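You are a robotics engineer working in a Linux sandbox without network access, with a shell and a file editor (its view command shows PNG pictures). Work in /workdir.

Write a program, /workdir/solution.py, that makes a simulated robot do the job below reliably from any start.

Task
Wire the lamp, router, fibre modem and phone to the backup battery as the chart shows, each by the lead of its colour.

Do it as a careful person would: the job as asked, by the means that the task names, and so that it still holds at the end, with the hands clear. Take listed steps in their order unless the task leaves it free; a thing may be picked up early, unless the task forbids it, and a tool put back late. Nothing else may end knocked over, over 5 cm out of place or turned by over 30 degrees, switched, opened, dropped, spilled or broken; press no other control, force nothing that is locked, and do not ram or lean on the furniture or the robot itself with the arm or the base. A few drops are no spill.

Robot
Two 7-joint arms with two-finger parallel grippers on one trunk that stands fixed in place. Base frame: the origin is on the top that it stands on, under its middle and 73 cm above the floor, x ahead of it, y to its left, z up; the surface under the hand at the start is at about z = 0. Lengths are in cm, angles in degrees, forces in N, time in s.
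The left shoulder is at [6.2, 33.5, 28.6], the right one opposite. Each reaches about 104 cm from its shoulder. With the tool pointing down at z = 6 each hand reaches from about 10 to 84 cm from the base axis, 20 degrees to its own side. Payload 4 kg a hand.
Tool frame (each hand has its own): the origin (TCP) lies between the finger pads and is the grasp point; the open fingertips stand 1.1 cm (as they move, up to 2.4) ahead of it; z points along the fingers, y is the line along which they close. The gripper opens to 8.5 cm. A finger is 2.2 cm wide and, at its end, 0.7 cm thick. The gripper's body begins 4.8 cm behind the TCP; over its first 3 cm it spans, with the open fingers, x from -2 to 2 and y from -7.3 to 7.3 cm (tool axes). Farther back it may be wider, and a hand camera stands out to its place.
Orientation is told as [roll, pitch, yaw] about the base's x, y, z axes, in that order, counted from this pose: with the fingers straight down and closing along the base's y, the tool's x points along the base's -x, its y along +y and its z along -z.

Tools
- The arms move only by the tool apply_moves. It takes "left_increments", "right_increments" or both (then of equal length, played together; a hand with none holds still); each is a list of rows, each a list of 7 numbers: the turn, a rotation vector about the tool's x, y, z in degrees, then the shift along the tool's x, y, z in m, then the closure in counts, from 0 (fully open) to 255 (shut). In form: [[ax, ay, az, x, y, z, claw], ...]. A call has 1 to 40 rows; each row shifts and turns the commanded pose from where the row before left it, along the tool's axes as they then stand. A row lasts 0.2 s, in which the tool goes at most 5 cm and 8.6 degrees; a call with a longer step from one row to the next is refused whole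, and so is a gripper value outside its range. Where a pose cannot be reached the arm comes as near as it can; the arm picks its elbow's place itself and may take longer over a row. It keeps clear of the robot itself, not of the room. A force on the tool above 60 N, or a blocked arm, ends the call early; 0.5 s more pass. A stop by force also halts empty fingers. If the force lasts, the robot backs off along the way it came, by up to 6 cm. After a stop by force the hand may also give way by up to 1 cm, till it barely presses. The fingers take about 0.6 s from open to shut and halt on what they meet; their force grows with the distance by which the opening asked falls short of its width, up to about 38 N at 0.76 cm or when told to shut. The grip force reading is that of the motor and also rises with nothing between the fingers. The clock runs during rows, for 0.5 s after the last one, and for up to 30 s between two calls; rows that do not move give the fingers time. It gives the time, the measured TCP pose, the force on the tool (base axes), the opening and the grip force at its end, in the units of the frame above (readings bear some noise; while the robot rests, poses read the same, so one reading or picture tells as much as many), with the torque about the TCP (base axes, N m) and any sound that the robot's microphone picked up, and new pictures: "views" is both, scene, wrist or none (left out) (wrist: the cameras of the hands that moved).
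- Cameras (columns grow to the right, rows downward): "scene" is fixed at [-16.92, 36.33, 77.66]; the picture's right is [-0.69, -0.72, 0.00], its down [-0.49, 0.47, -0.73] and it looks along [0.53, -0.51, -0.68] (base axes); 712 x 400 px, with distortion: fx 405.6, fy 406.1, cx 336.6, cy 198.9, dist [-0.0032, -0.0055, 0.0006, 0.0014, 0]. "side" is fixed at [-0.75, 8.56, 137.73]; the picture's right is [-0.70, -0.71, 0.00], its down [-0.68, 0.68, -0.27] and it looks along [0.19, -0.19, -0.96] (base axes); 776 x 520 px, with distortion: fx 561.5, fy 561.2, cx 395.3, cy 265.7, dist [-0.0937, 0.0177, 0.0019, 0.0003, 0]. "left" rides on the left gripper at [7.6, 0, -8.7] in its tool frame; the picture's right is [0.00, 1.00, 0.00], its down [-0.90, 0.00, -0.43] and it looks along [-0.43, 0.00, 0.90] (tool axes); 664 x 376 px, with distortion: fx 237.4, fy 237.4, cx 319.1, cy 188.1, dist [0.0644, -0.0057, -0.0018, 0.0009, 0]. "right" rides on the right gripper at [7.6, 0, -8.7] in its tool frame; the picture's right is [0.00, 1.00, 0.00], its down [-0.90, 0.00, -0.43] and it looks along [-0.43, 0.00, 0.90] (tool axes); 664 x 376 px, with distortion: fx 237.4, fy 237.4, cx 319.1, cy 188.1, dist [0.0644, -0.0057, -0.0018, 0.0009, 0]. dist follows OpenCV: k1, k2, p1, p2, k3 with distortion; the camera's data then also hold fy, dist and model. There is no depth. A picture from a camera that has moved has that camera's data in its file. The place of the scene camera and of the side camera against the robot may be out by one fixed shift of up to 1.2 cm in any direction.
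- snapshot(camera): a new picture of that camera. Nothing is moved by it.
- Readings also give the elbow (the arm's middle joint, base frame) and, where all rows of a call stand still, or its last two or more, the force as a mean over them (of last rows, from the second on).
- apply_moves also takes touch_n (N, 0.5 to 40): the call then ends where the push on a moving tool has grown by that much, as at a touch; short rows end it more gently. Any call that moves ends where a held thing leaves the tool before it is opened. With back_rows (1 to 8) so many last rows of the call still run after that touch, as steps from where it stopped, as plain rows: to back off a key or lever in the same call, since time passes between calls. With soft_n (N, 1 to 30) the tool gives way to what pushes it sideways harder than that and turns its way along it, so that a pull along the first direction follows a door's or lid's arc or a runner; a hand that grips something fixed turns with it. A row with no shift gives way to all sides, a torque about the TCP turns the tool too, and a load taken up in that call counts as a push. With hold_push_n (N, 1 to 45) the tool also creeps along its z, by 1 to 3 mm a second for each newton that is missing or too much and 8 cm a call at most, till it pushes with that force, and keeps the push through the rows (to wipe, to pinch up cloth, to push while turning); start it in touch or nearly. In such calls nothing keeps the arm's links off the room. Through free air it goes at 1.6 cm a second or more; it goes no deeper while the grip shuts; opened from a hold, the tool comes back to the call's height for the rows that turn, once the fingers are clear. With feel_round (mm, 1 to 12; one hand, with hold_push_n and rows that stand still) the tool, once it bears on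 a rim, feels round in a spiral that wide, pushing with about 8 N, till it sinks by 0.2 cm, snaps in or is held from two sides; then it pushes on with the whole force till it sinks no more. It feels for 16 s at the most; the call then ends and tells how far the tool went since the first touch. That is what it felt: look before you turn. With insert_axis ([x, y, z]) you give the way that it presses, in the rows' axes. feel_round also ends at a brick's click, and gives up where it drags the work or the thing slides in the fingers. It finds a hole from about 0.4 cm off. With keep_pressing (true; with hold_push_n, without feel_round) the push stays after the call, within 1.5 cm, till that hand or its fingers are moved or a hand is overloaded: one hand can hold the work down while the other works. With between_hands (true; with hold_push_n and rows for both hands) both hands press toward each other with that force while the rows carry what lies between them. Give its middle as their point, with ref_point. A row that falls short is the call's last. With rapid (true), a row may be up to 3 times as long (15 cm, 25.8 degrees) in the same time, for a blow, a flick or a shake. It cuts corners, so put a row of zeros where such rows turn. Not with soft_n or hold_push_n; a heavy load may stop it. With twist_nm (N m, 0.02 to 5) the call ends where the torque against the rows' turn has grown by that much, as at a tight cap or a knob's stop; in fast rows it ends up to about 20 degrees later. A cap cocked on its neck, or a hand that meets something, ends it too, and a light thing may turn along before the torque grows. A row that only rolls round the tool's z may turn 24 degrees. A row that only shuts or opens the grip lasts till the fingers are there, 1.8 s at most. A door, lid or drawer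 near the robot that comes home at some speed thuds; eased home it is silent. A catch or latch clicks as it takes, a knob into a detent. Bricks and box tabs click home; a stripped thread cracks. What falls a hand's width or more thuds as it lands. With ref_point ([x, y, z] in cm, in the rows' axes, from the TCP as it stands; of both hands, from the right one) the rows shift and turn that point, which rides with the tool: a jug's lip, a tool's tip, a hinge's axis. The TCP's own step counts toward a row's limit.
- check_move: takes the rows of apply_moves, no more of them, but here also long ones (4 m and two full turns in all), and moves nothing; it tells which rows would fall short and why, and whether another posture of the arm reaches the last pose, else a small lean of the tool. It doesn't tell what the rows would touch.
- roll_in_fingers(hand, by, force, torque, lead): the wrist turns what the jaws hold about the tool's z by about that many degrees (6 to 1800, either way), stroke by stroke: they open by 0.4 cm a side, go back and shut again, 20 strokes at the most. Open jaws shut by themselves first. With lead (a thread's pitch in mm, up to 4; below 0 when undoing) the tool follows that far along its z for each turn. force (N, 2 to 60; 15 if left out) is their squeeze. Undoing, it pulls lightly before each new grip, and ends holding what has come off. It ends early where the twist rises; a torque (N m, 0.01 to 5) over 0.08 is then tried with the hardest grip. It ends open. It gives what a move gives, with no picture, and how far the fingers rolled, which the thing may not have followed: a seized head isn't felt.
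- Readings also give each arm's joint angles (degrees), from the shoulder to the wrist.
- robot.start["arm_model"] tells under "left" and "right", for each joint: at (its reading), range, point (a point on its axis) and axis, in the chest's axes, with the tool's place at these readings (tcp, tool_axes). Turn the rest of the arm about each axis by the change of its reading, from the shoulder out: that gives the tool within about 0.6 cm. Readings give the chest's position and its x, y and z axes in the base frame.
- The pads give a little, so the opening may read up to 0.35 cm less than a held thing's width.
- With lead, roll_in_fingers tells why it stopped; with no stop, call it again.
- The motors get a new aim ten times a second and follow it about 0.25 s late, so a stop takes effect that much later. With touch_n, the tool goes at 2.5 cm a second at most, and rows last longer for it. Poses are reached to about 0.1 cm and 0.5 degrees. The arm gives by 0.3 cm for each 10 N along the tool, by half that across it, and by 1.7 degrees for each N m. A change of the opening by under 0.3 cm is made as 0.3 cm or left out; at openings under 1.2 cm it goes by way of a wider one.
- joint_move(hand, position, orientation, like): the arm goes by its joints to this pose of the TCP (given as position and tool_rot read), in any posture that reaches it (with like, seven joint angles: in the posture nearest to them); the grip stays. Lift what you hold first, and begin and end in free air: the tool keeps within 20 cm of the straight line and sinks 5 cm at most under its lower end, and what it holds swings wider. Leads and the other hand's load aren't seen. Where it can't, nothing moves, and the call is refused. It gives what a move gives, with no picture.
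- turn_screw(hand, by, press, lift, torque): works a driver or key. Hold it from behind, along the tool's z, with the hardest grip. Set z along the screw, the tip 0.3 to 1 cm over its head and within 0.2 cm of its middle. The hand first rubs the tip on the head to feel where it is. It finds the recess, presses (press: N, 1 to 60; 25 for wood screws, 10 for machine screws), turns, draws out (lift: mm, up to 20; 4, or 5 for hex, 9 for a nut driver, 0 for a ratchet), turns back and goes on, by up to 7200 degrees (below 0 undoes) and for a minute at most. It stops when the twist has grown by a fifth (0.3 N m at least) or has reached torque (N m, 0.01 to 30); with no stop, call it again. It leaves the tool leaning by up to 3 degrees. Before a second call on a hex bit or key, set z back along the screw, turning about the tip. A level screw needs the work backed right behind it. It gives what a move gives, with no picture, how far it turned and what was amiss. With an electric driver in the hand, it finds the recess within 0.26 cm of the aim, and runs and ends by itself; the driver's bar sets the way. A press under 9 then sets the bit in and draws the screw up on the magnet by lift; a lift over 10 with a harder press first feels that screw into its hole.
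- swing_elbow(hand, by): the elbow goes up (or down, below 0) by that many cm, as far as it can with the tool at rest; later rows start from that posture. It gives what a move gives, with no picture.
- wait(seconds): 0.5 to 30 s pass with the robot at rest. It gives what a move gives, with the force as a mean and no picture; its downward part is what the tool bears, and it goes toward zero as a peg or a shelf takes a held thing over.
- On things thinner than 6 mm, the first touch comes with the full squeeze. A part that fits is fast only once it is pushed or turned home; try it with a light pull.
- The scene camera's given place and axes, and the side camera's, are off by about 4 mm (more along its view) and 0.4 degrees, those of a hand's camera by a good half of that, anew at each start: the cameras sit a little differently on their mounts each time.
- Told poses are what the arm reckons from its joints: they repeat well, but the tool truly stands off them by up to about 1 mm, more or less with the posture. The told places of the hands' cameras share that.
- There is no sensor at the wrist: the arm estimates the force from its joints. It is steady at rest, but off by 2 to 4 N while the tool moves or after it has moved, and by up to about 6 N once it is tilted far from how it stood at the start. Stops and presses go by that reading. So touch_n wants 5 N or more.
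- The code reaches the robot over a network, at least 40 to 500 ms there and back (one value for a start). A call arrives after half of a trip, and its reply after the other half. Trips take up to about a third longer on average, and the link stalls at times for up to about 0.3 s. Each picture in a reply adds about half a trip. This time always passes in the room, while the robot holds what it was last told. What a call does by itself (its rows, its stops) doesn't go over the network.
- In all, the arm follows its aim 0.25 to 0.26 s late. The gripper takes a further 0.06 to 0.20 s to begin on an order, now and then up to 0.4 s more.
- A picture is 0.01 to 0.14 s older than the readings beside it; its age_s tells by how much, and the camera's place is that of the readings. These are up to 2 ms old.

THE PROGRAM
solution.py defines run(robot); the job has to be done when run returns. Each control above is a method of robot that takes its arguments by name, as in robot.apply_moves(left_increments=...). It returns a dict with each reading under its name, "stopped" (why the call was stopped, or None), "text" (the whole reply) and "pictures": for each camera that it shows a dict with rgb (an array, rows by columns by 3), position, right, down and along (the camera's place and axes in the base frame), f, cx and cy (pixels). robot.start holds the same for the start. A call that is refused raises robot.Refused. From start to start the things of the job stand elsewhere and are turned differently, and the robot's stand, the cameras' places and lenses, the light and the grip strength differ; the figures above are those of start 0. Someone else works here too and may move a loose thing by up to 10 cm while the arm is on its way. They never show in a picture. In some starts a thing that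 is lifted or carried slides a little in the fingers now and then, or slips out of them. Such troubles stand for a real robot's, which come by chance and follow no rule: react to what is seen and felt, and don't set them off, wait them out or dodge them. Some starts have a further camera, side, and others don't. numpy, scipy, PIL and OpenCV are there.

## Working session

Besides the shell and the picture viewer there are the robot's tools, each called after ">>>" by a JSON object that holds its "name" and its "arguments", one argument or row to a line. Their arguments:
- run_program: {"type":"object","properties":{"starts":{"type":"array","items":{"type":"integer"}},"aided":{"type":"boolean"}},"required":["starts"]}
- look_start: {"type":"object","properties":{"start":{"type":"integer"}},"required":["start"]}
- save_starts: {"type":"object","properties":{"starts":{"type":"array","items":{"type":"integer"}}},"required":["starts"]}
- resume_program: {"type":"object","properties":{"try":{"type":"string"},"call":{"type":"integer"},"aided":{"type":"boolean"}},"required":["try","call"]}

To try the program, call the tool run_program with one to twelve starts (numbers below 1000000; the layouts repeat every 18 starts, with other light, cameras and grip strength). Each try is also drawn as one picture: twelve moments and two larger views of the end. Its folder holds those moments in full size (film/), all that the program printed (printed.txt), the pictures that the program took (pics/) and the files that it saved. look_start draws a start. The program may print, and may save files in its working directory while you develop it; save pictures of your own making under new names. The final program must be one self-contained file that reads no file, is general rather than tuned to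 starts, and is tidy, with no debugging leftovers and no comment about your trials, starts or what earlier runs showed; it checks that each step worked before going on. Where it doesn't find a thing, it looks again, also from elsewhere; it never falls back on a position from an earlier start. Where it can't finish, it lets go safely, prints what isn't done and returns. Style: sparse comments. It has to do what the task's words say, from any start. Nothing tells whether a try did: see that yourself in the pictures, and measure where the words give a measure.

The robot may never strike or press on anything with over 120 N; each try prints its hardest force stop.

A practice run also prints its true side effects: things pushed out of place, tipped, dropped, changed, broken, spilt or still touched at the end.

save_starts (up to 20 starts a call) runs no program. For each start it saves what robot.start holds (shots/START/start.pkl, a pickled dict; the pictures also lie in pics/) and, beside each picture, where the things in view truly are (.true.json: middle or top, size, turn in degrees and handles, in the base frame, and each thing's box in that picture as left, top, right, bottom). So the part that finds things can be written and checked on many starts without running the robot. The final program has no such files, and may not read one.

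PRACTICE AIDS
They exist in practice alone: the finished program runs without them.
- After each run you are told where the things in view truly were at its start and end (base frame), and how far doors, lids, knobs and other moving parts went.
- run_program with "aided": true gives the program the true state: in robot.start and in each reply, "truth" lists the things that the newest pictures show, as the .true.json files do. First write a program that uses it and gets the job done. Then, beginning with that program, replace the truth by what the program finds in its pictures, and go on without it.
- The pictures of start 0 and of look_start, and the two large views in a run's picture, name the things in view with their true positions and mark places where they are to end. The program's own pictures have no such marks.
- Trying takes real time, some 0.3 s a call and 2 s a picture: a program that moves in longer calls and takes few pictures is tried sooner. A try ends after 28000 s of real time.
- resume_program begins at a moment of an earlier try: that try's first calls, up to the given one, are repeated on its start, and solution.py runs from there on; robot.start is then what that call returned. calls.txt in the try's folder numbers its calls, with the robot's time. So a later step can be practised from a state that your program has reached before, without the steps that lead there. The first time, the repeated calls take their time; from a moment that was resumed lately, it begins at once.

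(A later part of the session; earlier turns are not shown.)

```bash
cd /workdir; cat dev/p2_row.py dev/p4_plug.py dev/p5_room.py
```

```text
SOCKET_HEIGHT = 3.5
SOCKET_PITCH = 5.0  # between the battery's four outlets
OUTLETS = SOCKET_PITCH * np.array([1.5, 0.5, -0.5, -1.5])


def grey(view, blur=0.6):
    return cv2.GaussianBlur(view.rgb.astype(np.float32).mean(2), (0, 0), blur)


def ring_score(view, centres, along, spokes=8):
    """How much each place on an upright face looks like a round collar with a dark hole: 0 to 1."""
    image = grey(view)
    radii = np.array([0.12, 0.3, 0.5, 0.68, 0.95, 1.15])[:, None]
    angles = 2 * np.pi * (np.arange(spokes) + radii * 3) / spokes
    right, up = radii * np.cos(angles), radii * np.sin(angles)
    zones = np.array([view.sample(image, centres + a * along + b * UP, np.nan) for a, b in zip(right.flat, up.flat)])
    zones = np.log(zones.reshape(right.shape + zones.shape[1:]) + 10)
    for slope in right, up:
        zones -= np.multiply.outer(slope, np.tensordot(slope[-2:], zones[-2:], 2) / (slope[-2:]**2).sum())
    levels = zones.mean(1)
    roundness = levels.var(0) / (zones.var((0, 1)) + 0.001)
    hole = levels[2:4].max(0) - levels[0]
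    return np.nan_to_num(roundness * np.clip(hole / 0.15, 0, 1))


class Row:
    """The line of device fronts: its middle is the battery's, inward points into the sockets."""

    def __init__(self, middle, yaw):
        self.middle, self.yaw = np.array([*middle[:2], 0.0]), yaw
        self.inward, self.along = heading(yaw), heading(yaw + 90)

    def at(self, before, aside, z):
        return self.middle - before * self.inward + aside * self.along + z * UP

    def pose(self, before, aside, z, lean, yaw):
        return np.r_[self.at(before, aside, z), 0, -lean, self.yaw + yaw]

    def outlets(self):
        return [self.at(0, aside, SOCKET_HEIGHT) for aside in OUTLETS]

    def local(self, points):
        """Distance before the fronts, and to the left of the battery's middle."""
        return -(points - self.middle) @ self.inward, (points - self.middle) @ self.along


def find_battery(views):
    """The row, from four evenly spaced collars that all views agree on."""
    step = 0.2
    xs, ys = np.arange(30, 62, step), np.arange(-45, 30, step)
    centres = grid(SOCKET_HEIGHT * UP, [0, 1, 0], [1, 0, 0], ys, xs)
    scores = [ndimage.maximum_filter(ring_score(view, centres, heading(90)), 3) for view in views]
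    score = np.mean(scores, 0)
    best = (0.45, None)
    for yaw in np.arange(-16, 16.1, 1.0):
        comb = np.mean([np.roll(score, -np.round(s * heading(yaw + 90)[:2] / step).astype(int), (0, 1))
                        for s in OUTLETS], 0)
        i, j = np.unravel_index(comb.argmax(), comb.shape)
        if comb[i, j] > best[0]:
            best = (comb[i, j], Row([xs[i], ys[j]], yaw))
    log('battery score', best[0])  # DEV
    return best[1]


def find_devices(views, row, count):
    """The sockets in the row beside the battery, from left to right."""
    step = 0.12
    centres = grid(row.at(0, 0, SOCKET_HEIGHT), row.along, row.inward, np.arange(-52, 52, step), np.arange(-2.5, 2.5, step))
    scores = np.sort([ndimage.maximum_filter(ring_score(view, centres, row.along, 12), 3) for view in views], 0)
    score = ndimage.gaussian_filter(scores[-2:].mean(0), 0.7)
    aside = row.local(centres)[1]
    score[np.abs(aside) < OUTLETS[0] + 6] = 0
    found = []
    while len(found) < count and score.max() > 0.6:
        peak = np.unravel_index(score.argmax(), score.shape)
        log('device', aside[peak].round(1), score[peak].round(2))  # DEV
        found.append(centres[peak])
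        score[np.abs(aside - aside[peak]) < 7] = 0
    log('next best', score.max().round(2))  # DEV
    return sorted(found, key=lambda point: -row.local(point)[1])


def sight_socket(view, socket, row, reach=0.7):
    """The pixel of a socket's middle, near where it is expected, or None."""
    offsets = np.linspace(-reach, reach, 41)
    centres = grid(socket, row.along, UP, offsets, offsets)
    score = ndimage.gaussian_filter(ring_score(view, centres, row.along, 14), 1.0, mode="nearest")
    peak = np.unravel_index(score.argmax(), score.shape)
    if score[peak] < 0.6 or min(peak) < 2 or max(peak) > len(offsets) - 3:
        return None
    weights = np.clip(score - 0.93 * score[peak], 0, None)
    return view.project(np.tensordot(weights, centres, 2) / weights.sum())


def adjust(pictures, sockets, row):
    """Fits the sockets and both hand cameras' mounts to all sightings; the first four are the battery's."""
    names = list(pictures)
    mounts, sockets = np.zeros((len(names), 6)), np.array(sockets)
    for reach in (1.6, 0.5):
        sightings = []
        for k, name in enumerate(names):
            for picture in pictures[name]:
                view = View(picture, mounts[k])
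                for i, socket in enumerate(sockets):
                    ray = socket - view.position
                    if np.linalg.norm(ray) < 36 and unit(ray) @ row.inward > 0.4:
                        pixel = sight_socket(view, socket, row, reach)
                        if pixel is not None:
                            sightings.append((k, picture, i, pixel))

        def misfit(x):
            cameras, points = x[:mounts.size].reshape(mounts.shape), x[mounts.size:].reshape(-1, 3)
            pixels = [View(picture, cameras[k]).project(points[i]) - pixel for k, picture, i, pixel in sightings]
            return np.r_[np.ravel(pixels) / 0.5, (cameras / [0.13, 0.13, 0.35, 0.15, 0.15, 0.15]).ravel(),
                         (points[:, 2] - SOCKET_HEIGHT) / 0.015, np.diff(points[:4, :2], 2, axis=0).ravel() / 0.02,
                         (points - sockets).ravel() / 2]

        fit = least_squares(misfit, np.r_[mounts.ravel(), sockets.ravel()], loss="soft_l1", f_scale=2.0, max_nfev=15)
        mounts, sockets = fit.x[:mounts.size].reshape(mounts.shape), fit.x[mounts.size:].reshape(-1, 3)
    counts = np.bincount([sighting[2] for sighting in sightings], minlength=len(sockets))
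    log('adjust rms', np.sqrt(np.mean(fit.fun[:2 * len(sightings)]**2)).round(2) * 0.5, 'counts', counts, 'mounts', mounts.round(2).tolist())  # DEV
    return dict(zip(names, mounts)), sockets, counts


PLUG_HALF = np.array([1.5, 0.8, 0.8])  # of the body; the pin stands out ahead of it and the boot behind
PIN = 1.0
MAP_STEP = 0.15


def tube(*rings):
    return np.array([[x, *(radius * heading(angle)[:2])] for x, radius in rings for angle in range(0, 360, 45)])


CORNERS = np.array(list(itertools.product((-1, 1), repeat=3)))
BODY = np.concatenate([CORNERS * (PLUG_HALF - 0.25 * (1 - unit(way))) for way in (CORNERS[1:] + 1.0)])
BOOT, STUB = tube((-1.5, 0.42), (-2.5, 0.3)), tube((-2.5, 0.2), (-3.2, 0.2))


class Plug:
    """A plug's pose: middle, then roll, pitch and yaw of axes whose x runs along the pin."""

    def __init__(self, pose, filled=1.0, spilt=0.0):
        self.pose = np.array(pose, float)
        self.middle, self.yaw = self.pose[:3], self.pose[5]
        self.axes = Rotation.from_euler("xyz", self.pose[3:], degrees=True).as_matrix()
        self.filled, self.spilt = filled, spilt
        self.clear = filled - spilt > 0.5

    def __repr__(self):  # DEV
        return f'Plug({self.pose.round(2).tolist()} f{self.filled:.2f} s{self.spilt:.2f})'  # DEV

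    def place(self, points):
        return self.middle + np.asarray(points) @ self.axes.T

    def reversed(self):
        return Plug(self.pose * [1, 1, 1, -1, -1, 1] + [0, 0, 0, 0, 0, 180], self.filled, self.spilt)

    def rolled(self, angle):
        """The plug turned about its own axis, and raised as it rolls on the table."""
        rise = 0.55 * (np.abs(heading(angle)).sum() - 1)
        return Plug([*(self.middle + rise * UP), angle, *self.pose[4:]])

    def outside(self, view, pixels, parts=(BODY, BOOT, STUB)):
        """How many pixels each pixel lies outside the outline of the parts."""
        distances = []
        for part in parts:
            corners = view.project(self.place(part))
            hull = corners[cv2.convexHull(corners.astype(np.float32), returnPoints=False)[:, 0]]
            normals = (np.roll(hull, -1, 0) - hull) @ [[0, -1], [1, 0]]
            normals /= np.linalg.norm(normals, axis=1, keepdims=True) + 1e-9
            distances.append((pixels @ normals.T - (normals * hull).sum(1)).max(1))
        return np.min(distances, 0)


def window(view, colour, plug, margin):
    """The pixels on and around a plug's body that no other colour hides, their tint, and pixels per cm."""
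    scale = view.focal[0] / np.linalg.norm(plug.middle - view.position)
    corners = view.project(plug.place(BODY))
    low = np.maximum(corners.min(0) - margin * scale, 0).astype(int)
    high = np.minimum(corners.max(0) + margin * scale, view.rgb.shape[1::-1]).astype(int)
    v, u = np.mgrid[low[1]:max(high[1], low[1]), low[0]:max(high[0], low[0])].reshape(2, -1)
    pixels = np.c_[u, v].astype(float)
    keep = plug.outside(view, pixels, [BODY]) < margin * scale
    keep &= np.max([tint[v, u] for name, tint in view.tints.items() if name != colour], 0) < 0.5
    return pixels[keep], view.tints[colour][v, u][keep], scale


def fit_plug(views, colour, guess, spread):
    """The pose that best fits the colour's outline in the views; spread says how far each part may stray."""
    guess, spread = np.array(guess, float), np.array(spread, float)
    free = np.flatnonzero(spread)

    def posed(x):
        pose = guess.copy()
        pose[free] += x[:len(free)] * spread[free]
        return Plug(pose)

    def misfit(x, windows, soft):
        plug = posed(x)
        out = [np.clip(0.5 - (plug.outside(view, pixels) - swell) / max(soft * scale, 2.5), 0, 1) - tint
               for view, (pixels, tint, scale), swell in zip(views, windows, x[len(free):])]
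        return np.concatenate([*out, 1.5 * x])

    x = np.zeros(len(free) + len(views))
    for margin, soft in (1.1, 0.7), (0.4, 0.0):
        windows = [window(view, colour, posed(x), margin) for view in views]
        x = least_squares(misfit, x, args=(windows, soft), max_nfev=12, xtol=2e-3, ftol=1e-3).x
    plug, filled, spilt = posed(x), [], []
    for view in views:
        pixels, tint, scale = window(view, colour, plug, 0.8)
        filled += list(tint[plug.outside(view, pixels, [BODY]) < -0.1 * scale])
        spilt += list(tint[plug.outside(view, pixels) > 0.2 * scale])
    return Plug(plug.pose, np.mean(filled or [0.0]), np.mean(spilt or [1.0]))


def hidden(view, points):
    """Whether points are out of the picture, or where the fingers may be."""
    u, v = np.moveaxis(view.project(points), -1, 0)
    return (v < 8) | (v > view.centre[1] + 0.1 * view.focal[1]) | (u < 8) | (u > view.rgb.shape[1] - 8)


def table_grid(row, z):
    return grid(row.at(0, 0, z), row.along, -row.inward, np.arange(-64, 64, MAP_STEP), np.arange(0.5, 46, MAP_STEP))


def blobs(view, colour, room):
    """Middles of the thick spots of a colour on the table."""
    points = table_grid(room.row, PLUG_HALF[2])
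    masks = {name: (view.sample(tint, points) > 0.4).astype(np.uint8) for name, tint in view.tints.items()}
    own, disc = masks.pop(colour), cv2.getStructuringElement(cv2.MORPH_ELLIPSE, (7, 7))
    covered = cv2.morphologyEx(own, cv2.MORPH_CLOSE, disc) & cv2.dilate(np.max(list(masks.values()), 0), disc)
    depth = cv2.distanceTransform(own | covered, cv2.DIST_L2, 5) * MAP_STEP
    depth = cv2.GaussianBlur(depth, (0, 0), 2.5)
    found = []
    while depth.max() > 0.42 and len(found) < 6:
        middle = points[np.unravel_index(depth.argmax(), depth.shape)]
        depth[np.linalg.norm(points - middle, axis=-1) < 2.0] = 0
        pixel = view.project(middle[None])
        if np.linalg.norm(middle - view.position) < 60 and all(room.plug_in(i).outside(view, pixel) > 1 for i in room.seated):
            found.append(middle)
    return found


def boot_shows(view, colour, plug):
    """How much of the colour there is where the boot should be; the pin at the other end has none."""
    return view.sample(view.deep_tints[colour], plug.place([[[x, 0, 0] for x in np.linspace(-2.4, -1.8, 7)]])).mean()


def lying_plug(views, colour, middle):
    """The best fit of a plug that lies flat near a point."""
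    def match(pose):
        plug = Plug(pose)
        inside = plug.place([[x, y, 0] for x in (-1.2, 0, 1.2) for y in (-0.5, 0.5)] + [[x, 0, 0] for x in (-2, -2.6, -3.2)] * 2)
        outside = plug.place([[2.6, y, 0] for y in (-0.3, 0, 0.3)] + [[x, y, 0] for x in (-2.5, 0) for y in (-1.5, 1.5)])
        return sum(view.sample(view.tints[colour], inside[None]).sum() - view.sample(view.tints[colour], outside[None]).sum()
                   for view in views)

    guesses = [np.r_[middle + shift * heading(yaw), 0, 0, yaw] for yaw in range(-180, 180, 15) for shift in (-0.4, 0.3, 1.0)]
    plug = fit_plug(views, colour, max(guesses, key=match), [1, 1, 0, 0, 0, 20])
    if sum(boot_shows(view, colour, plug.reversed()) - boot_shows(view, colour, plug) - 0.1 for view in views) > 0:
        return fit_plug(views, colour, plug.reversed().pose, [1, 1, 0, 0, 0, 20])
    return plug


def find_plugs(views, colour, room):
    """The plugs of a colour that lie on the table, the clearest first."""
    fits = [lying_plug([view], colour, middle) for view in views for middle in blobs(view, colour, room)]
    log('   fits', colour, fits)  # DEV
    plugs = []
    for plug in sorted(fits, key=lambda plug: plug.spilt - plug.filled):
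        if (plug.clear or plug.filled > 0.75) and all(np.linalg.norm(plug.middle - other.middle) > 1.8 for other in plugs):
            plugs.append(plug)
    return plugs


def overhang(view, colour, plug, end):
    """Seen from behind and above, how far the body's front (1) or rear (-1) edge lies beyond where it should."""
    along, lines = np.arange(0.2, 3.0, 0.02), np.array([-0.3, 0.3] if end > 0 else [-0.58, 0.58])
    forward, left, up = plug.axes.T
    tint = view.sample(view.deep_tints[colour], grid(plug.middle + end * 0.73 * up, end * forward, left, along, lines))
    tint = ndimage.gaussian_filter1d(tint, 2)
    bare = np.c_[tint < 0.5 * np.maximum.accumulate(tint, 1).clip(0.3), [True, True]]
    return along[0] + 0.02 * bare.argmax(1).min() - 1.43


def sideways(view, colour, plug):
    """How far to its left the front half of a plug's top lies."""
    offsets = np.arange(-1.3, 1.31, 0.02)
    tint = view.sample(view.tints[colour], grid(plug.place([0, 0, 0.6]), *plug.axes.T[:2], np.arange(0.2, 1.0, 0.1), offsets))
    return offsets @ tint.mean(1) / (tint.mean(1).sum() + 1e-6)


class LeadMap:
    """The leads from above, each place taken from the view that sees it best."""

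    def __init__(self, views, room):
        self.room = room
        points = table_grid(room.row, 0.5)
        self.corner = np.array(room.row.local(points[0, 0]))
        best = np.argmin([np.linalg.norm(points - view.position, axis=-1) + 100 * hidden(view, points) for view in views], 0)
        self.tints = {colour: np.choose(best, [view.sample(view.tints[colour], points) for view in views]) for colour in COLOURS}
        self.any = (np.max(list(self.tints.values()), 0) > 0.4).astype(np.float32)

    def read(self, layer, points, outside=0.0):
        cells = np.array([values - start for values, start in zip(self.room.row.local(points), self.corner)]) / MAP_STEP
        return ndimage.map_coordinates(layer, cells, order=1, cval=outside)

    def clutter(self, points):
        return self.read(self.any, points, 1.0).mean()

    def follow(self, colour, point, yaw, length):
        """Points 0.5 cm apart along a cable, under others and across short gaps, for as far as it shows."""
        turns, track, lost, seen = np.arange(-36, 37, 4), [], 0, 0
        while len(track) < 2 * length and lost < 5:
            ways = np.array([heading(yaw + turn) for turn in turns])
            ahead = point + np.multiply.outer([0.5, 0.8, 1.2, 1.6], ways)
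            own, covered = self.read(self.tints[colour], ahead).mean(0), self.read(self.any, ahead).mean(0)
            best = np.argmax(own + 0.15 * covered - 0.005 * np.abs(turns))
            point, yaw = point + 0.5 * ways[best], yaw + 0.7 * turns[best]
            track.append(point)
            lost, seen = (0, len(track)) if own[best] > 0.2 else (lost + 1 - 0.7 * covered[best], seen)
        return track[:seen]

    def tracks_from(self, colour, point):
        """The cables of a colour that lead away from a point."""
        yaws = np.arange(0, 360, 4)
        ways = np.array([heading(yaw) for yaw in yaws])
        ring = self.read(self.tints[colour], point + np.multiply.outer([2.9, 3.3, 3.7], ways)).mean(0)
        ring = ndimage.gaussian_filter1d(ring, 1.0, mode="wrap")
        peaks = (ring > 0.2) & (ring == ndimage.maximum_filter1d(ring, 7, mode="wrap"))
        return [self.follow(colour, point + 2.5 * way, yaw, 28) for way, yaw in zip(ways[peaks], yaws[peaks])]

    def handles(self, track):
        """Stretches of a track as poses pointing to its start, each with its cost and its distance from there."""
        along = np.arange(-1.3, 1.4, 0.2)
        sides = [[x, side * y, 0] for x in along for y in np.arange(0.7, 1.9, 0.15) for side in (-1, 1)]
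        middle = [[x, y, 0] for x in along for y in np.linspace(-0.75, 0.75, 11)]
        found = []
        for k in range(2, min(len(track) - 2, 54), 2):
            way = track[k - 2] - track[k + 2]
            handle = Plug([*track[k][:2], 0.4, 0, 0, np.degrees(np.arctan2(way[1], way[0]))])
            doubled = 2.5 * max(self.clutter(handle.place(middle)) - 0.38, 0)
            found.append((0.5 * k + 60 * (self.clutter(handle.place(sides)) + doubled), handle, 0.5 * k))
        return found


def hand_points(opening):
    """Points on the outside of the gripper, its camera and the wrist, in the tool's frame."""
    half = opening / 2
    depths = np.arange(2.4, -8.1, -0.8)
    known = [-8.0, -7.0, -2.7, -1.0, 2.4]
    wide = np.interp(depths, known, [6.0, 6.1 + 0.15 * opening, min(half + 3.25, 7.4), half + 1.5, half + 0.7])
    thick = np.interp(depths, known, [2.0, 2.0, 1.95, 1.2, 1.1])
    points = [[a * x, b * y, z] for x, y, z in zip(thick, wide, depths) for a in (-1, -0.5, 0, 0.5, 1) for b in (-1, -0.6, 0.6, 1)]
    for z in np.arange(-7.8, -31, -2.5):
        points += [heading(angle) * (3.75 if z > -15 else 4.6) + z * UP for angle in range(0, 360, 30)]
    points += itertools.product((6.0, 10.2), (-2.8, 0, 2.8), (-7.5, -10.0, -12.5))
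    return np.array(points + list(itertools.product([-6.0], (-2, 0, 2), (-12.5, -14.5))))


class Room:
    """What the hands have to keep clear of."""

    def __init__(self, row, sockets, arms):
        self.row, self.sockets = row, sockets
        self.posts = [(arm.chain.shoulder[:2], 6.5) for arm in arms] + [(np.array([2.0, 0.0]), 6.0)]
        self.seated = set()

    def plug_in(self, socket, out=0.0):
        """A plug in line with a socket, its body so far out from the face."""
        return Plug(np.r_[self.sockets[socket] - (PLUG_HALF[0] + out) * self.row.inward, 0, 0, self.row.yaw])

    def gap(self, points):
        """Roughly how far each point is from the nearest fixed thing."""
        (before, aside), z = self.row.local(points), points[..., 2]
        gaps = [np.maximum(before, z - 7.0),
                np.maximum.reduce([before, z - 10.0, np.abs(aside) - 11.0]),
                np.maximum(before + 4.5, z - 21.0),
                before + 19.0, 64.0 - np.abs(aside)]
        gaps += [np.linalg.norm(points[..., :2] - centre, axis=-1) - radius for centre, radius in self.posts]
        for i, socket in enumerate(self.sockets):
            beside = np.abs(aside - self.row.local(socket)[1])
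            if i >= len(OUTLETS):
                gaps.append(np.maximum.reduce([before - 0.8, beside - 5.0, np.abs(z - 26.5) - 3.5]))
            if i in self.seated:
                gaps.append(np.maximum.reduce([before - 4.5, beside - 0.8, z - SOCKET_HEIGHT - 0.8]))
        return np.minimum.reduce(gaps)

    def clearance(self, poses, opening=OPEN):
        poses = np.array(poses)
        return self.gap(poses[:, None, :3] + hand_points(opening) @ axes_of(poses).transpose(0, 2, 1)).min()
```

```bash
cd /workdir; cat dev/p6_survey.py dev/p7_grip.py dev/p8_plan.py
```

```text
class Survey:
    """Finds the sockets, calibrates the hand cameras on them and reads the chart."""

    def __init__(self, robot):
        self.left, self.right = self.arms = Arm(robot, "left"), Arm(robot, "right")
        self.pictures = {arm.name: [] for arm in self.arms}
        self.arm = self.left
        self.room = None

    def other(self, arm):
        return self.left if arm is self.right else self.right

    def bring(self, arm, poses, opening):
        """Parks the other hand and takes this one to the first pose of a path."""
        self.other(arm).park()
        self.arm = arm
        if opening < arm.width:
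            arm.claw = claw_for(opening)
        arm.travel(poses, lambda path: self.room is None or self.room.clearance(path, min(opening, arm.width)) > 0.5)
        if abs(opening - arm.width) > 0.3:
            arm.jaws(opening)

    def look_from(self, arm, poses):
        """A view from the first of the poses that the arm can take, or None."""
        for pose in poses:
            if (self.room is None or self.room.clearance([pose, overhead(pose)]) > 0.8) and arm.ease([pose]) > 0.3:
                try:
                    self.bring(arm, [pose], OPEN)
                    return arm.look()
                except Setback as setback:
                    log('look failed', setback)  # DEV
                    if arm.stopped or self.other(arm).stopped:
                        raise
        log('no pose', pose)  # DEV
        return None

    def peer(self, point, distance, z, yaw):
        """Adds a picture of a point in the row to those kept."""
        arm = self.left if self.room is None or self.room.row.local(point)[1] > 0 else self.right
        poses = (np.r_[point[:2] - distance * heading(yaw + turn)[:2], z, 0, -lean, yaw + turn]
                 for turn, lean in itertools.product((0, 15, -15, 30, -30), (20, 12, 6, 0)))
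        view = self.look_from(arm, poses)
        if view is not None:
            self.pictures[arm.name].append(view.picture)

    def views(self):
        return [View(picture, arm.mount) for arm in self.arms for picture in self.pictures[arm.name]]

    def find_row(self):
        for x, middle in (30, -6), (26, 6), (30, -16):
            for y, yaw in (middle + 8, -15), (middle - 6, 10):
                self.peer(np.array([x, y]), 0, 22, yaw)
            row = find_battery(self.views()[-2:])
            if row is not None:
                return row
        raise Setback("the battery was not found")

    def calibrate(self, sockets, row):
        """Fits the row and the cameras to the pictures kept, and tells whether every socket was seen enough."""
        mounts, sockets, counts = adjust(self.pictures, sockets, row)
        for arm in self.arms:
            arm.mount = mounts[arm.name]
        before, aside = row.local(sockets)
        yaw = row.yaw + np.degrees(np.arctan(np.polyfit(aside, before, 1)[0]))
        self.room = Room(Row(sockets[:len(OUTLETS)].mean(0), yaw), sockets, self.arms)
        log('sockets', sockets.round(2).tolist(), 'yaw', yaw)  # DEV
        return counts.min() >= 2

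    def find_sockets(self, variant):
        """Sweeps along the row, then looks closely at every socket. Each variant looks from other places."""
        back, turn = [(2, 25), (1, -20), (0, 0)][variant]
        row = self.room.row if self.room else self.find_row()
        self.room = Room(row, row.outlets(), self.arms)
        for aside, yaw in (2, -25), (14, 30), (32, 25), (-32, -30), (-14, -40), (-2, 10):
            self.peer(row.at(0, aside, 0), 9 + back, 13 + back, row.yaw + yaw + np.sign(aside) * turn)
        self.calibrate(row.outlets(), row)
        row = self.room.row
        devices = find_devices(self.views(), row, len(COLOURS))
        if len(devices) < len(COLOURS):
            raise Setback("not all devices were found")
        self.room = Room(row, row.outlets() + devices, self.arms)
        pairs = [row.at(0, side * SOCKET_PITCH, 0) for side in (1, -1)]
        for point in sorted(devices + pairs, key=lambda point: row.local(point)[1]):
            self.peer(point, 6.5 + back, 7.5, row.yaw + np.sign(row.local(point)[1]) * (5 + turn))
        if not self.calibrate(self.room.sockets, row):
            raise Setback("not all sockets were seen clearly")

    def read_wiring(self):
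        """For each colour the numbers of its outlet and of its device's socket."""
        row, readings = self.room.row, []
        for before, z, aside in (8, 38, 16), (6, 41, 4), (12, 36, 22), (8, 34, 8):
            view = self.look_from(self.left, (row.pose(before, aside, z, lean, -1.2 * aside) for lean in (62, 55, 48)))
            scores = view and read_chart(view, self.room, self.views())
            if scores is None:
                continue
            readings.append(scores)
            by_outlet, by_device = np.mean(readings, 0)
            (outlets, outlet_lead), (devices, device_lead) = pairing(by_outlet), pairing(by_device)
            log('wiring', outlets, outlet_lead, devices, device_lead)  # DEV
            rows = range(len(COLOURS))
            if (outlet_lead > 0.08 and by_outlet[rows, outlets].min() > 0.75
                    and device_lead > 0.4 and by_device[rows, devices].min() > 1.35):
                return {colour: (outlet, len(OUTLETS) + device) for colour, outlet, device in zip(COLOURS, outlets, devices)}
        raise Setback("the chart could not be matched to the labels")

    def survey(self):
        for tries_left in 2, 1, 0:
            try:
                self.find_sockets(tries_left)
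                return self.read_wiring()
            except Setback as setback:
                log('SURVEY', setback)  # DEV
                if not tries_left:
                    raise


TIP = 2.43  # from the TCP to the fingertips when they hold a plug
STANDOFF = PIN + 1.8
HOVER = 10.5
LEANS = (11, 8)  # enough to keep the wrist off the devices
HOME = 0.13  # a seated plug stands out less than this
ROUNDS = 30
REACH_OF_LEAD = 48.5
CLOSE = 8.0  # a plug this near to the row is in the way of those to be seated
LOW, ABOVE_CABLES = 0.1, 0.55

# lean and bank tilt the hand along and across the plug, turn swaps its sides, back moves it toward the boot,
# floor is the fingertips' height over the table.
Style = collections.namedtuple("Style", "lean bank turn back floor opening", defaults=(0, 0, 0.2, LOW, 3.4))
TILTS = [(lean, bank, turn) for bank in (0, 14, -14, 24, -24) for lean in (0, -15, 15, 30) for turn in (0, 180)]
UPRIGHT = [Style(lean, opening=opening) for lean in LEANS for opening in (3.4, 2.6)]
BANKED = [Style(lean, side * bank, opening=2.6) for bank in (7, 14, 20) for side in (1, -1) for lean in LEANS]
Plan = collections.namedtuple("Plan", "kind colour socket plug style arm route")


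def drawn_back(pose, by):
    return shifted(pose, -by * axes_of(pose)[:, 2])


def grip_pose(plug, style):
    plug = plug.rolled(style.bank)
    hand = Rotation.from_euler("xyz", [plug.pose[3:], [0, -style.lean, style.turn]], degrees=True)
    pose = np.r_[plug.place([-style.back, 0, 0]), (hand[0] * hand[1]).as_euler("xyz", degrees=True)]
    axes = axes_of(pose)
    lowest = pose[2] + (CORNERS * [1.1, style.opening / 2 + 0.7, 0] @ axes[2]).min()
    return drawn_back(pose, TIP - min((style.floor - lowest) / axes[2, 2], 0.6))


class Hold:
    """How a plug sits in the fingers."""

    def __init__(self, pose, plug, style):
        axes, plug = axes_of(pose), plug.rolled(style.bank)
        self.offset = (plug.middle - pose[:3]) @ axes * [1, 0, 1]
        self.axes = axes.T @ plug.axes

    def plug_at(self, pose):
        axes = axes_of(pose)
        return Plug(np.r_[pose[:3] + axes @ self.offset, Rotation.from_matrix(axes @ self.axes).as_euler("xyz", degrees=True)])

    def pose_for(self, plug, yaw):
        """The hand's pose that puts the plug there, with its yaw counted near the one given."""
        axes = plug.axes @ self.axes.T
        pose = np.r_[plug.middle - axes @ self.offset, Rotation.from_matrix(axes @ DOWN).as_euler("xyz", degrees=True)]
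        pose[5] = yaw + wrap(pose[5] - yaw)
        return pose


def painted(view, points, colours=COLOURS):
    return np.max([view.sample(view.tints[colour], points[None])[0] for colour in colours], 0) > 0.5


def crowding(views, colour, plug, style):
    """The share of the fingers' places beside a plug that leads take up, and of its top that they cover."""
    along = np.linspace(-1.3, 1.3, 9) - style.back
    beside = plug.place([[x, side * y, -0.5] for x in along for side in (-1, 1)
                         for y in np.arange(1.0, style.opening / 2 + 0.9, 0.2)])
    above = plug.place([[x, y, 1.0 if abs(x) < 1.5 else 0.4] for x in along for y in (-0.4, 0, 0.4)])
    view = min(views, key=lambda view: unit(plug.middle - view.position)[2] + 2 * hidden(view, plug.middle))
    others = [other for other in COLOURS if other != colour]
    own = painted(view, beside, [colour]) & (plug.outside(view, view.project(beside)) > 2.0)
    return (own | painted(view, beside, others)).mean(), painted(view, above, others).mean()


def uncrowded(views, colour, plug, style):
    beside, above = crowding(views, colour, plug, style)
    return above < 0.06 and (beside < 0.03 or style.floor > LOW) and plug.clear and plug.spilt < 0.3


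def fingers_fit(pose, style, neighbours):
    """Whether the open fingers stay off the other plugs."""
    points = pose[:3] + hand_points(style.opening) @ axes_of(pose).T
    return all((np.abs((points - other.middle) @ other.axes) - PLUG_HALF - [0.7, 0, 0]).max(1).min() > 0.25
               for other in neighbours)


class Planner(Survey):
    """Looks over the leads and works out how to take the next plug."""

    def __init__(self, robot):
        super().__init__(robot)
        self.wiring = {}
        self.table, self.plugs, self.map = [], {}, None
        self.laid = {}  # by colour: the socket that a plug was on its way to, and where it was put down
        self.tugs = []

    def ends(self, colour):
        return [socket for socket in self.wiring[colour] if socket in self.room.seated]

    def open_ends(self, colour):
        return [socket for socket in self.wiring[colour] if socket not in self.room.seated]

    def before(self, plug):
        return self.room.row.local(plug.middle)[0]

    def look_over(self, arm, aside):
        row = self.room.row
        for before, z, lean in (13, 28, -14), (10, 26, 2):
            view = self.look_from(arm, (row.pose(before, aside, z, lean, arm.side * yaw) for yaw in (0, 20, -20, 40, -40)))
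            if view is not None:
                self.table.append(view)
        if not self.table:
            raise Setback("the table could not be looked over")
        self.plugs = {colour: find_plugs(self.table, colour, self.room)[:len(self.open_ends(colour))]
                      for colour in COLOURS if self.open_ends(colour)}
        self.map = LeadMap(self.table, self.room)
        log('plugs', self.plugs)  # DEV

    def search(self, colour):
        """Looks from the sides as well while a loose plug of the colour is not seen clearly."""
        for arm in self.arm, self.other(self.arm):
            if sum(plug.clear for plug in self.plugs[colour]) < len(self.open_ends(colour)):
                self.look_over(arm, 26 * arm.side)

    def pairs(self, colour):
        """The loose plugs with their sockets, the one to take first in front.

        The left plug of a lead's loop goes to the left socket, as the cable would curl otherwise."""
        plugs = sorted(self.plugs[colour], key=lambda plug: (not plug.clear, self.before(plug)))
        sockets = sorted(self.open_ends(colour), key=lambda socket: self.room.row.local(self.room.sockets[socket])[1])
        meant, place = self.laid.get(colour, (None, None))
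        if meant in sockets:
            plugs.sort(key=lambda plug: np.linalg.norm(plug.middle - place))
            sockets.sort(key=lambda socket: socket != meant)
        elif len(plugs) == 2 and np.cross(plugs[0].axes[:, 0] + plugs[1].axes[:, 0], plugs[0].middle - plugs[1].middle)[2] > 0:
            sockets.reverse()
        return list(zip(plugs, sockets))

    def tethered(self, colour, poses):
        """Whether the lead is long enough for the hand to take these poses."""
        return all(np.linalg.norm(pose[:3] - self.room.plug_in(socket).middle) < REACH_OF_LEAD
                   for pose in poses for socket in self.ends(colour))

    def routes(self, colour, start, end):
        """Ways to carry a plug between two poses that keep clear of the row and within the lead's length."""
        row = self.room.row
        far = np.linalg.norm((end - start)[:3]) > 28
        for height, retreat in itertools.product((13, 19, 24), (0, 4)):
            lifted, above = [raised(shifted(pose, -row.inward * np.clip(10 - row.local(pose[:3])[0], 0, 2 + retreat)), height)
                             for pose in (drawn_back(start, 4), end)]
            middle = raised(shifted((lifted + above) / 2, -row.inward * retreat), max(height, 24 * far))
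            route = [drawn_back(start, 4), lifted, middle, above, end]
            if self.tethered(colour, route[1:]) and self.room.clearance(between(route[:-1], 2.0, 10.0), 1.6) > 0.4:
                yield route

    def carrier(self, colour, plug, style, goal):
        """The arm and the route that take a plug to a goal most easily, or None."""
        pose = grip_pose(plug, style)
        end = Hold(pose, plug, style).pose_for(goal, pose[5])
        best = (0.15, None)
        for arm in self.arm, self.other(self.arm):
            if min(arm.ease([pose]), arm.ease([end])) > best[0]:
                for route in self.routes(colour, pose, end):
                    ease = arm.ease([drawn_back(pose, HOVER), pose, *route])
                    if ease > 0.5:
                        return arm, route
                    if ease > best[0]:
                        best = (ease, (arm, route))
        return best[1]

    def fits(self, plug, style):
        """Whether the hand has room for this grip."""
        pose = grip_pose(plug, style)
        others = [other for plugs in self.plugs.values() for other in plugs
                  if np.linalg.norm(other.middle - plug.middle) > 1.2]
        return (fingers_fit(pose, style, others)
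                and self.room.clearance([drawn_back(pose, by) for by in np.linspace(0, HOVER, 6)], style.opening) > 0.25)

    def clutter(self, plug):
        span = np.arange(-3.5, 3.6, 0.25)
        return self.map.clutter(plug.place(grid(np.zeros(3), [1, 0, 0], [0, 1, 0], span, span)))

    def free_spots(self, colour, socket, plug, ahead):
        """Bare places to lay down a plug that lies so far ahead of the grip, from which it can go to its socket."""
        row, spots = self.room.row, []
        for before, aside, share in itertools.product(range(9, 24, 2), range(-30, 31, 3), (0, 0.5, 1)):
            spot = Plug(np.r_[row.at(before, aside, PLUG_HALF[2]), 0, 0, plug.yaw + share * wrap(row.yaw - plug.yaw)])
            move = np.linalg.norm(spot.place([-ahead, 0, 0]) - plug.middle)
            if move > 5:
                spots.append((200 * self.clutter(spot) + 0.4 * move + 0.2 * abs(aside) + 2 * share, spot))
        spots = [spot for _, spot in sorted(spots, key=lambda entry: entry[0])[:40]]
        goal = self.room.plug_in(socket, STANDOFF)
        good = list(itertools.islice((spot for spot in spots if self.carrier(colour, spot, UPRIGHT[0], goal)), 4))
        return [Plug([*spot.place([-ahead, 0, 0])[:2], plug.middle[2], *spot.pose[3:]]) for spot in good + spots[:5]]

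    def plan_direct(self, colour, socket, plug):
        for style in UPRIGHT + BANKED + [style._replace(floor=ABOVE_CABLES) for style in UPRIGHT + BANKED[:4]]:
            if uncrowded(self.table, colour, plug, style) and self.fits(plug, style):
                if way := self.carrier(colour, plug, style, self.room.plug_in(socket, STANDOFF)):
                    return Plan("direct", colour, socket, plug, style, *way)

    def plan_shift(self, kind, colour, socket, plug, ahead, styles):
        spots = None
        for style in styles:
            if self.fits(plug, style) and any(arm.ease([grip_pose(plug, style)]) > 0.3 for arm in self.arms):
                spots = spots or self.free_spots(colour, socket, plug, ahead)
                for spot in spots:
                    if way := self.carrier(colour, plug, style, spot):
                        return Plan(kind, colour, socket, plug, style, *way)

    def plan_move(self, colour, socket, plug):
        for floor in LOW, ABOVE_CABLES:
            if uncrowded(self.table, colour, plug, Style(0, floor=floor, opening=2.6)):
                styles = (Style(*tilt, floor=floor, opening=2.6) for tilt in TILTS)
                if plan := self.plan_shift("move", colour, socket, plug, 0, styles):
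                    return plan

    def plan_pull(self, colour, socket, tracks):
        handles = [(cost + 6 * sum(np.linalg.norm(handle.middle - used) < 2.5 for used in self.tugs), handle, distance)
                   for track in tracks for cost, handle, distance in self.map.handles(track)]
        for _, handle, distance in sorted(handles, key=lambda entry: entry[0])[:10]:
            styles = (Style(*tilt, back=0, floor=0, opening=2.0) for tilt in TILTS if abs(tilt[1]) < 20)
            if plan := self.plan_shift("tug", colour, socket, handle, min(distance + 2, 7), styles):
                self.tugs.append(handle.middle)
                return plan

    def plan_tug(self, colour, socket, plug):
        own = self.map.follow(colour, plug.place([-2, 0, 0]), plug.yaw + 180, 16)
        return self.plan_pull(colour, socket, [own] if plug.clear and len(own) > 6 else self.map.tracks_from(colour, plug.middle))

    def plan(self, colour, stuck):
        """Straight to the socket if possible; else the plug is first moved, or tugged free by its cable.

        A plug close before the row goes first, as the seated plugs would later be in its way."""
        pairs = self.pairs(colour)
        groups = [pairs[:1], pairs[1:]] if pairs and self.before(pairs[0][0]) < CLOSE and stuck < 4 else [pairs]
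        ways = [self.plan_direct, self.plan_move, self.plan_tug]
        first = (0, 0, 1, 2)[stuck % 4]
        for group, way in itertools.product(groups, ways[first:] + ways[:first]):
            for plug, socket in group:
                if plan := way(colour, socket, plug):
                    return plan
        starts = [self.room.plug_in(end, 3).middle for end in self.ends(colour)]
        tails = [self.map.follow(colour, start, self.room.row.yaw + 180, 58)[:40:-1] for start in starts]
        if plan := self.plan_pull(colour, self.open_ends(colour)[0], tails):
            return plan
        raise Setback(f"no {colour} plug can be taken hold of")
```

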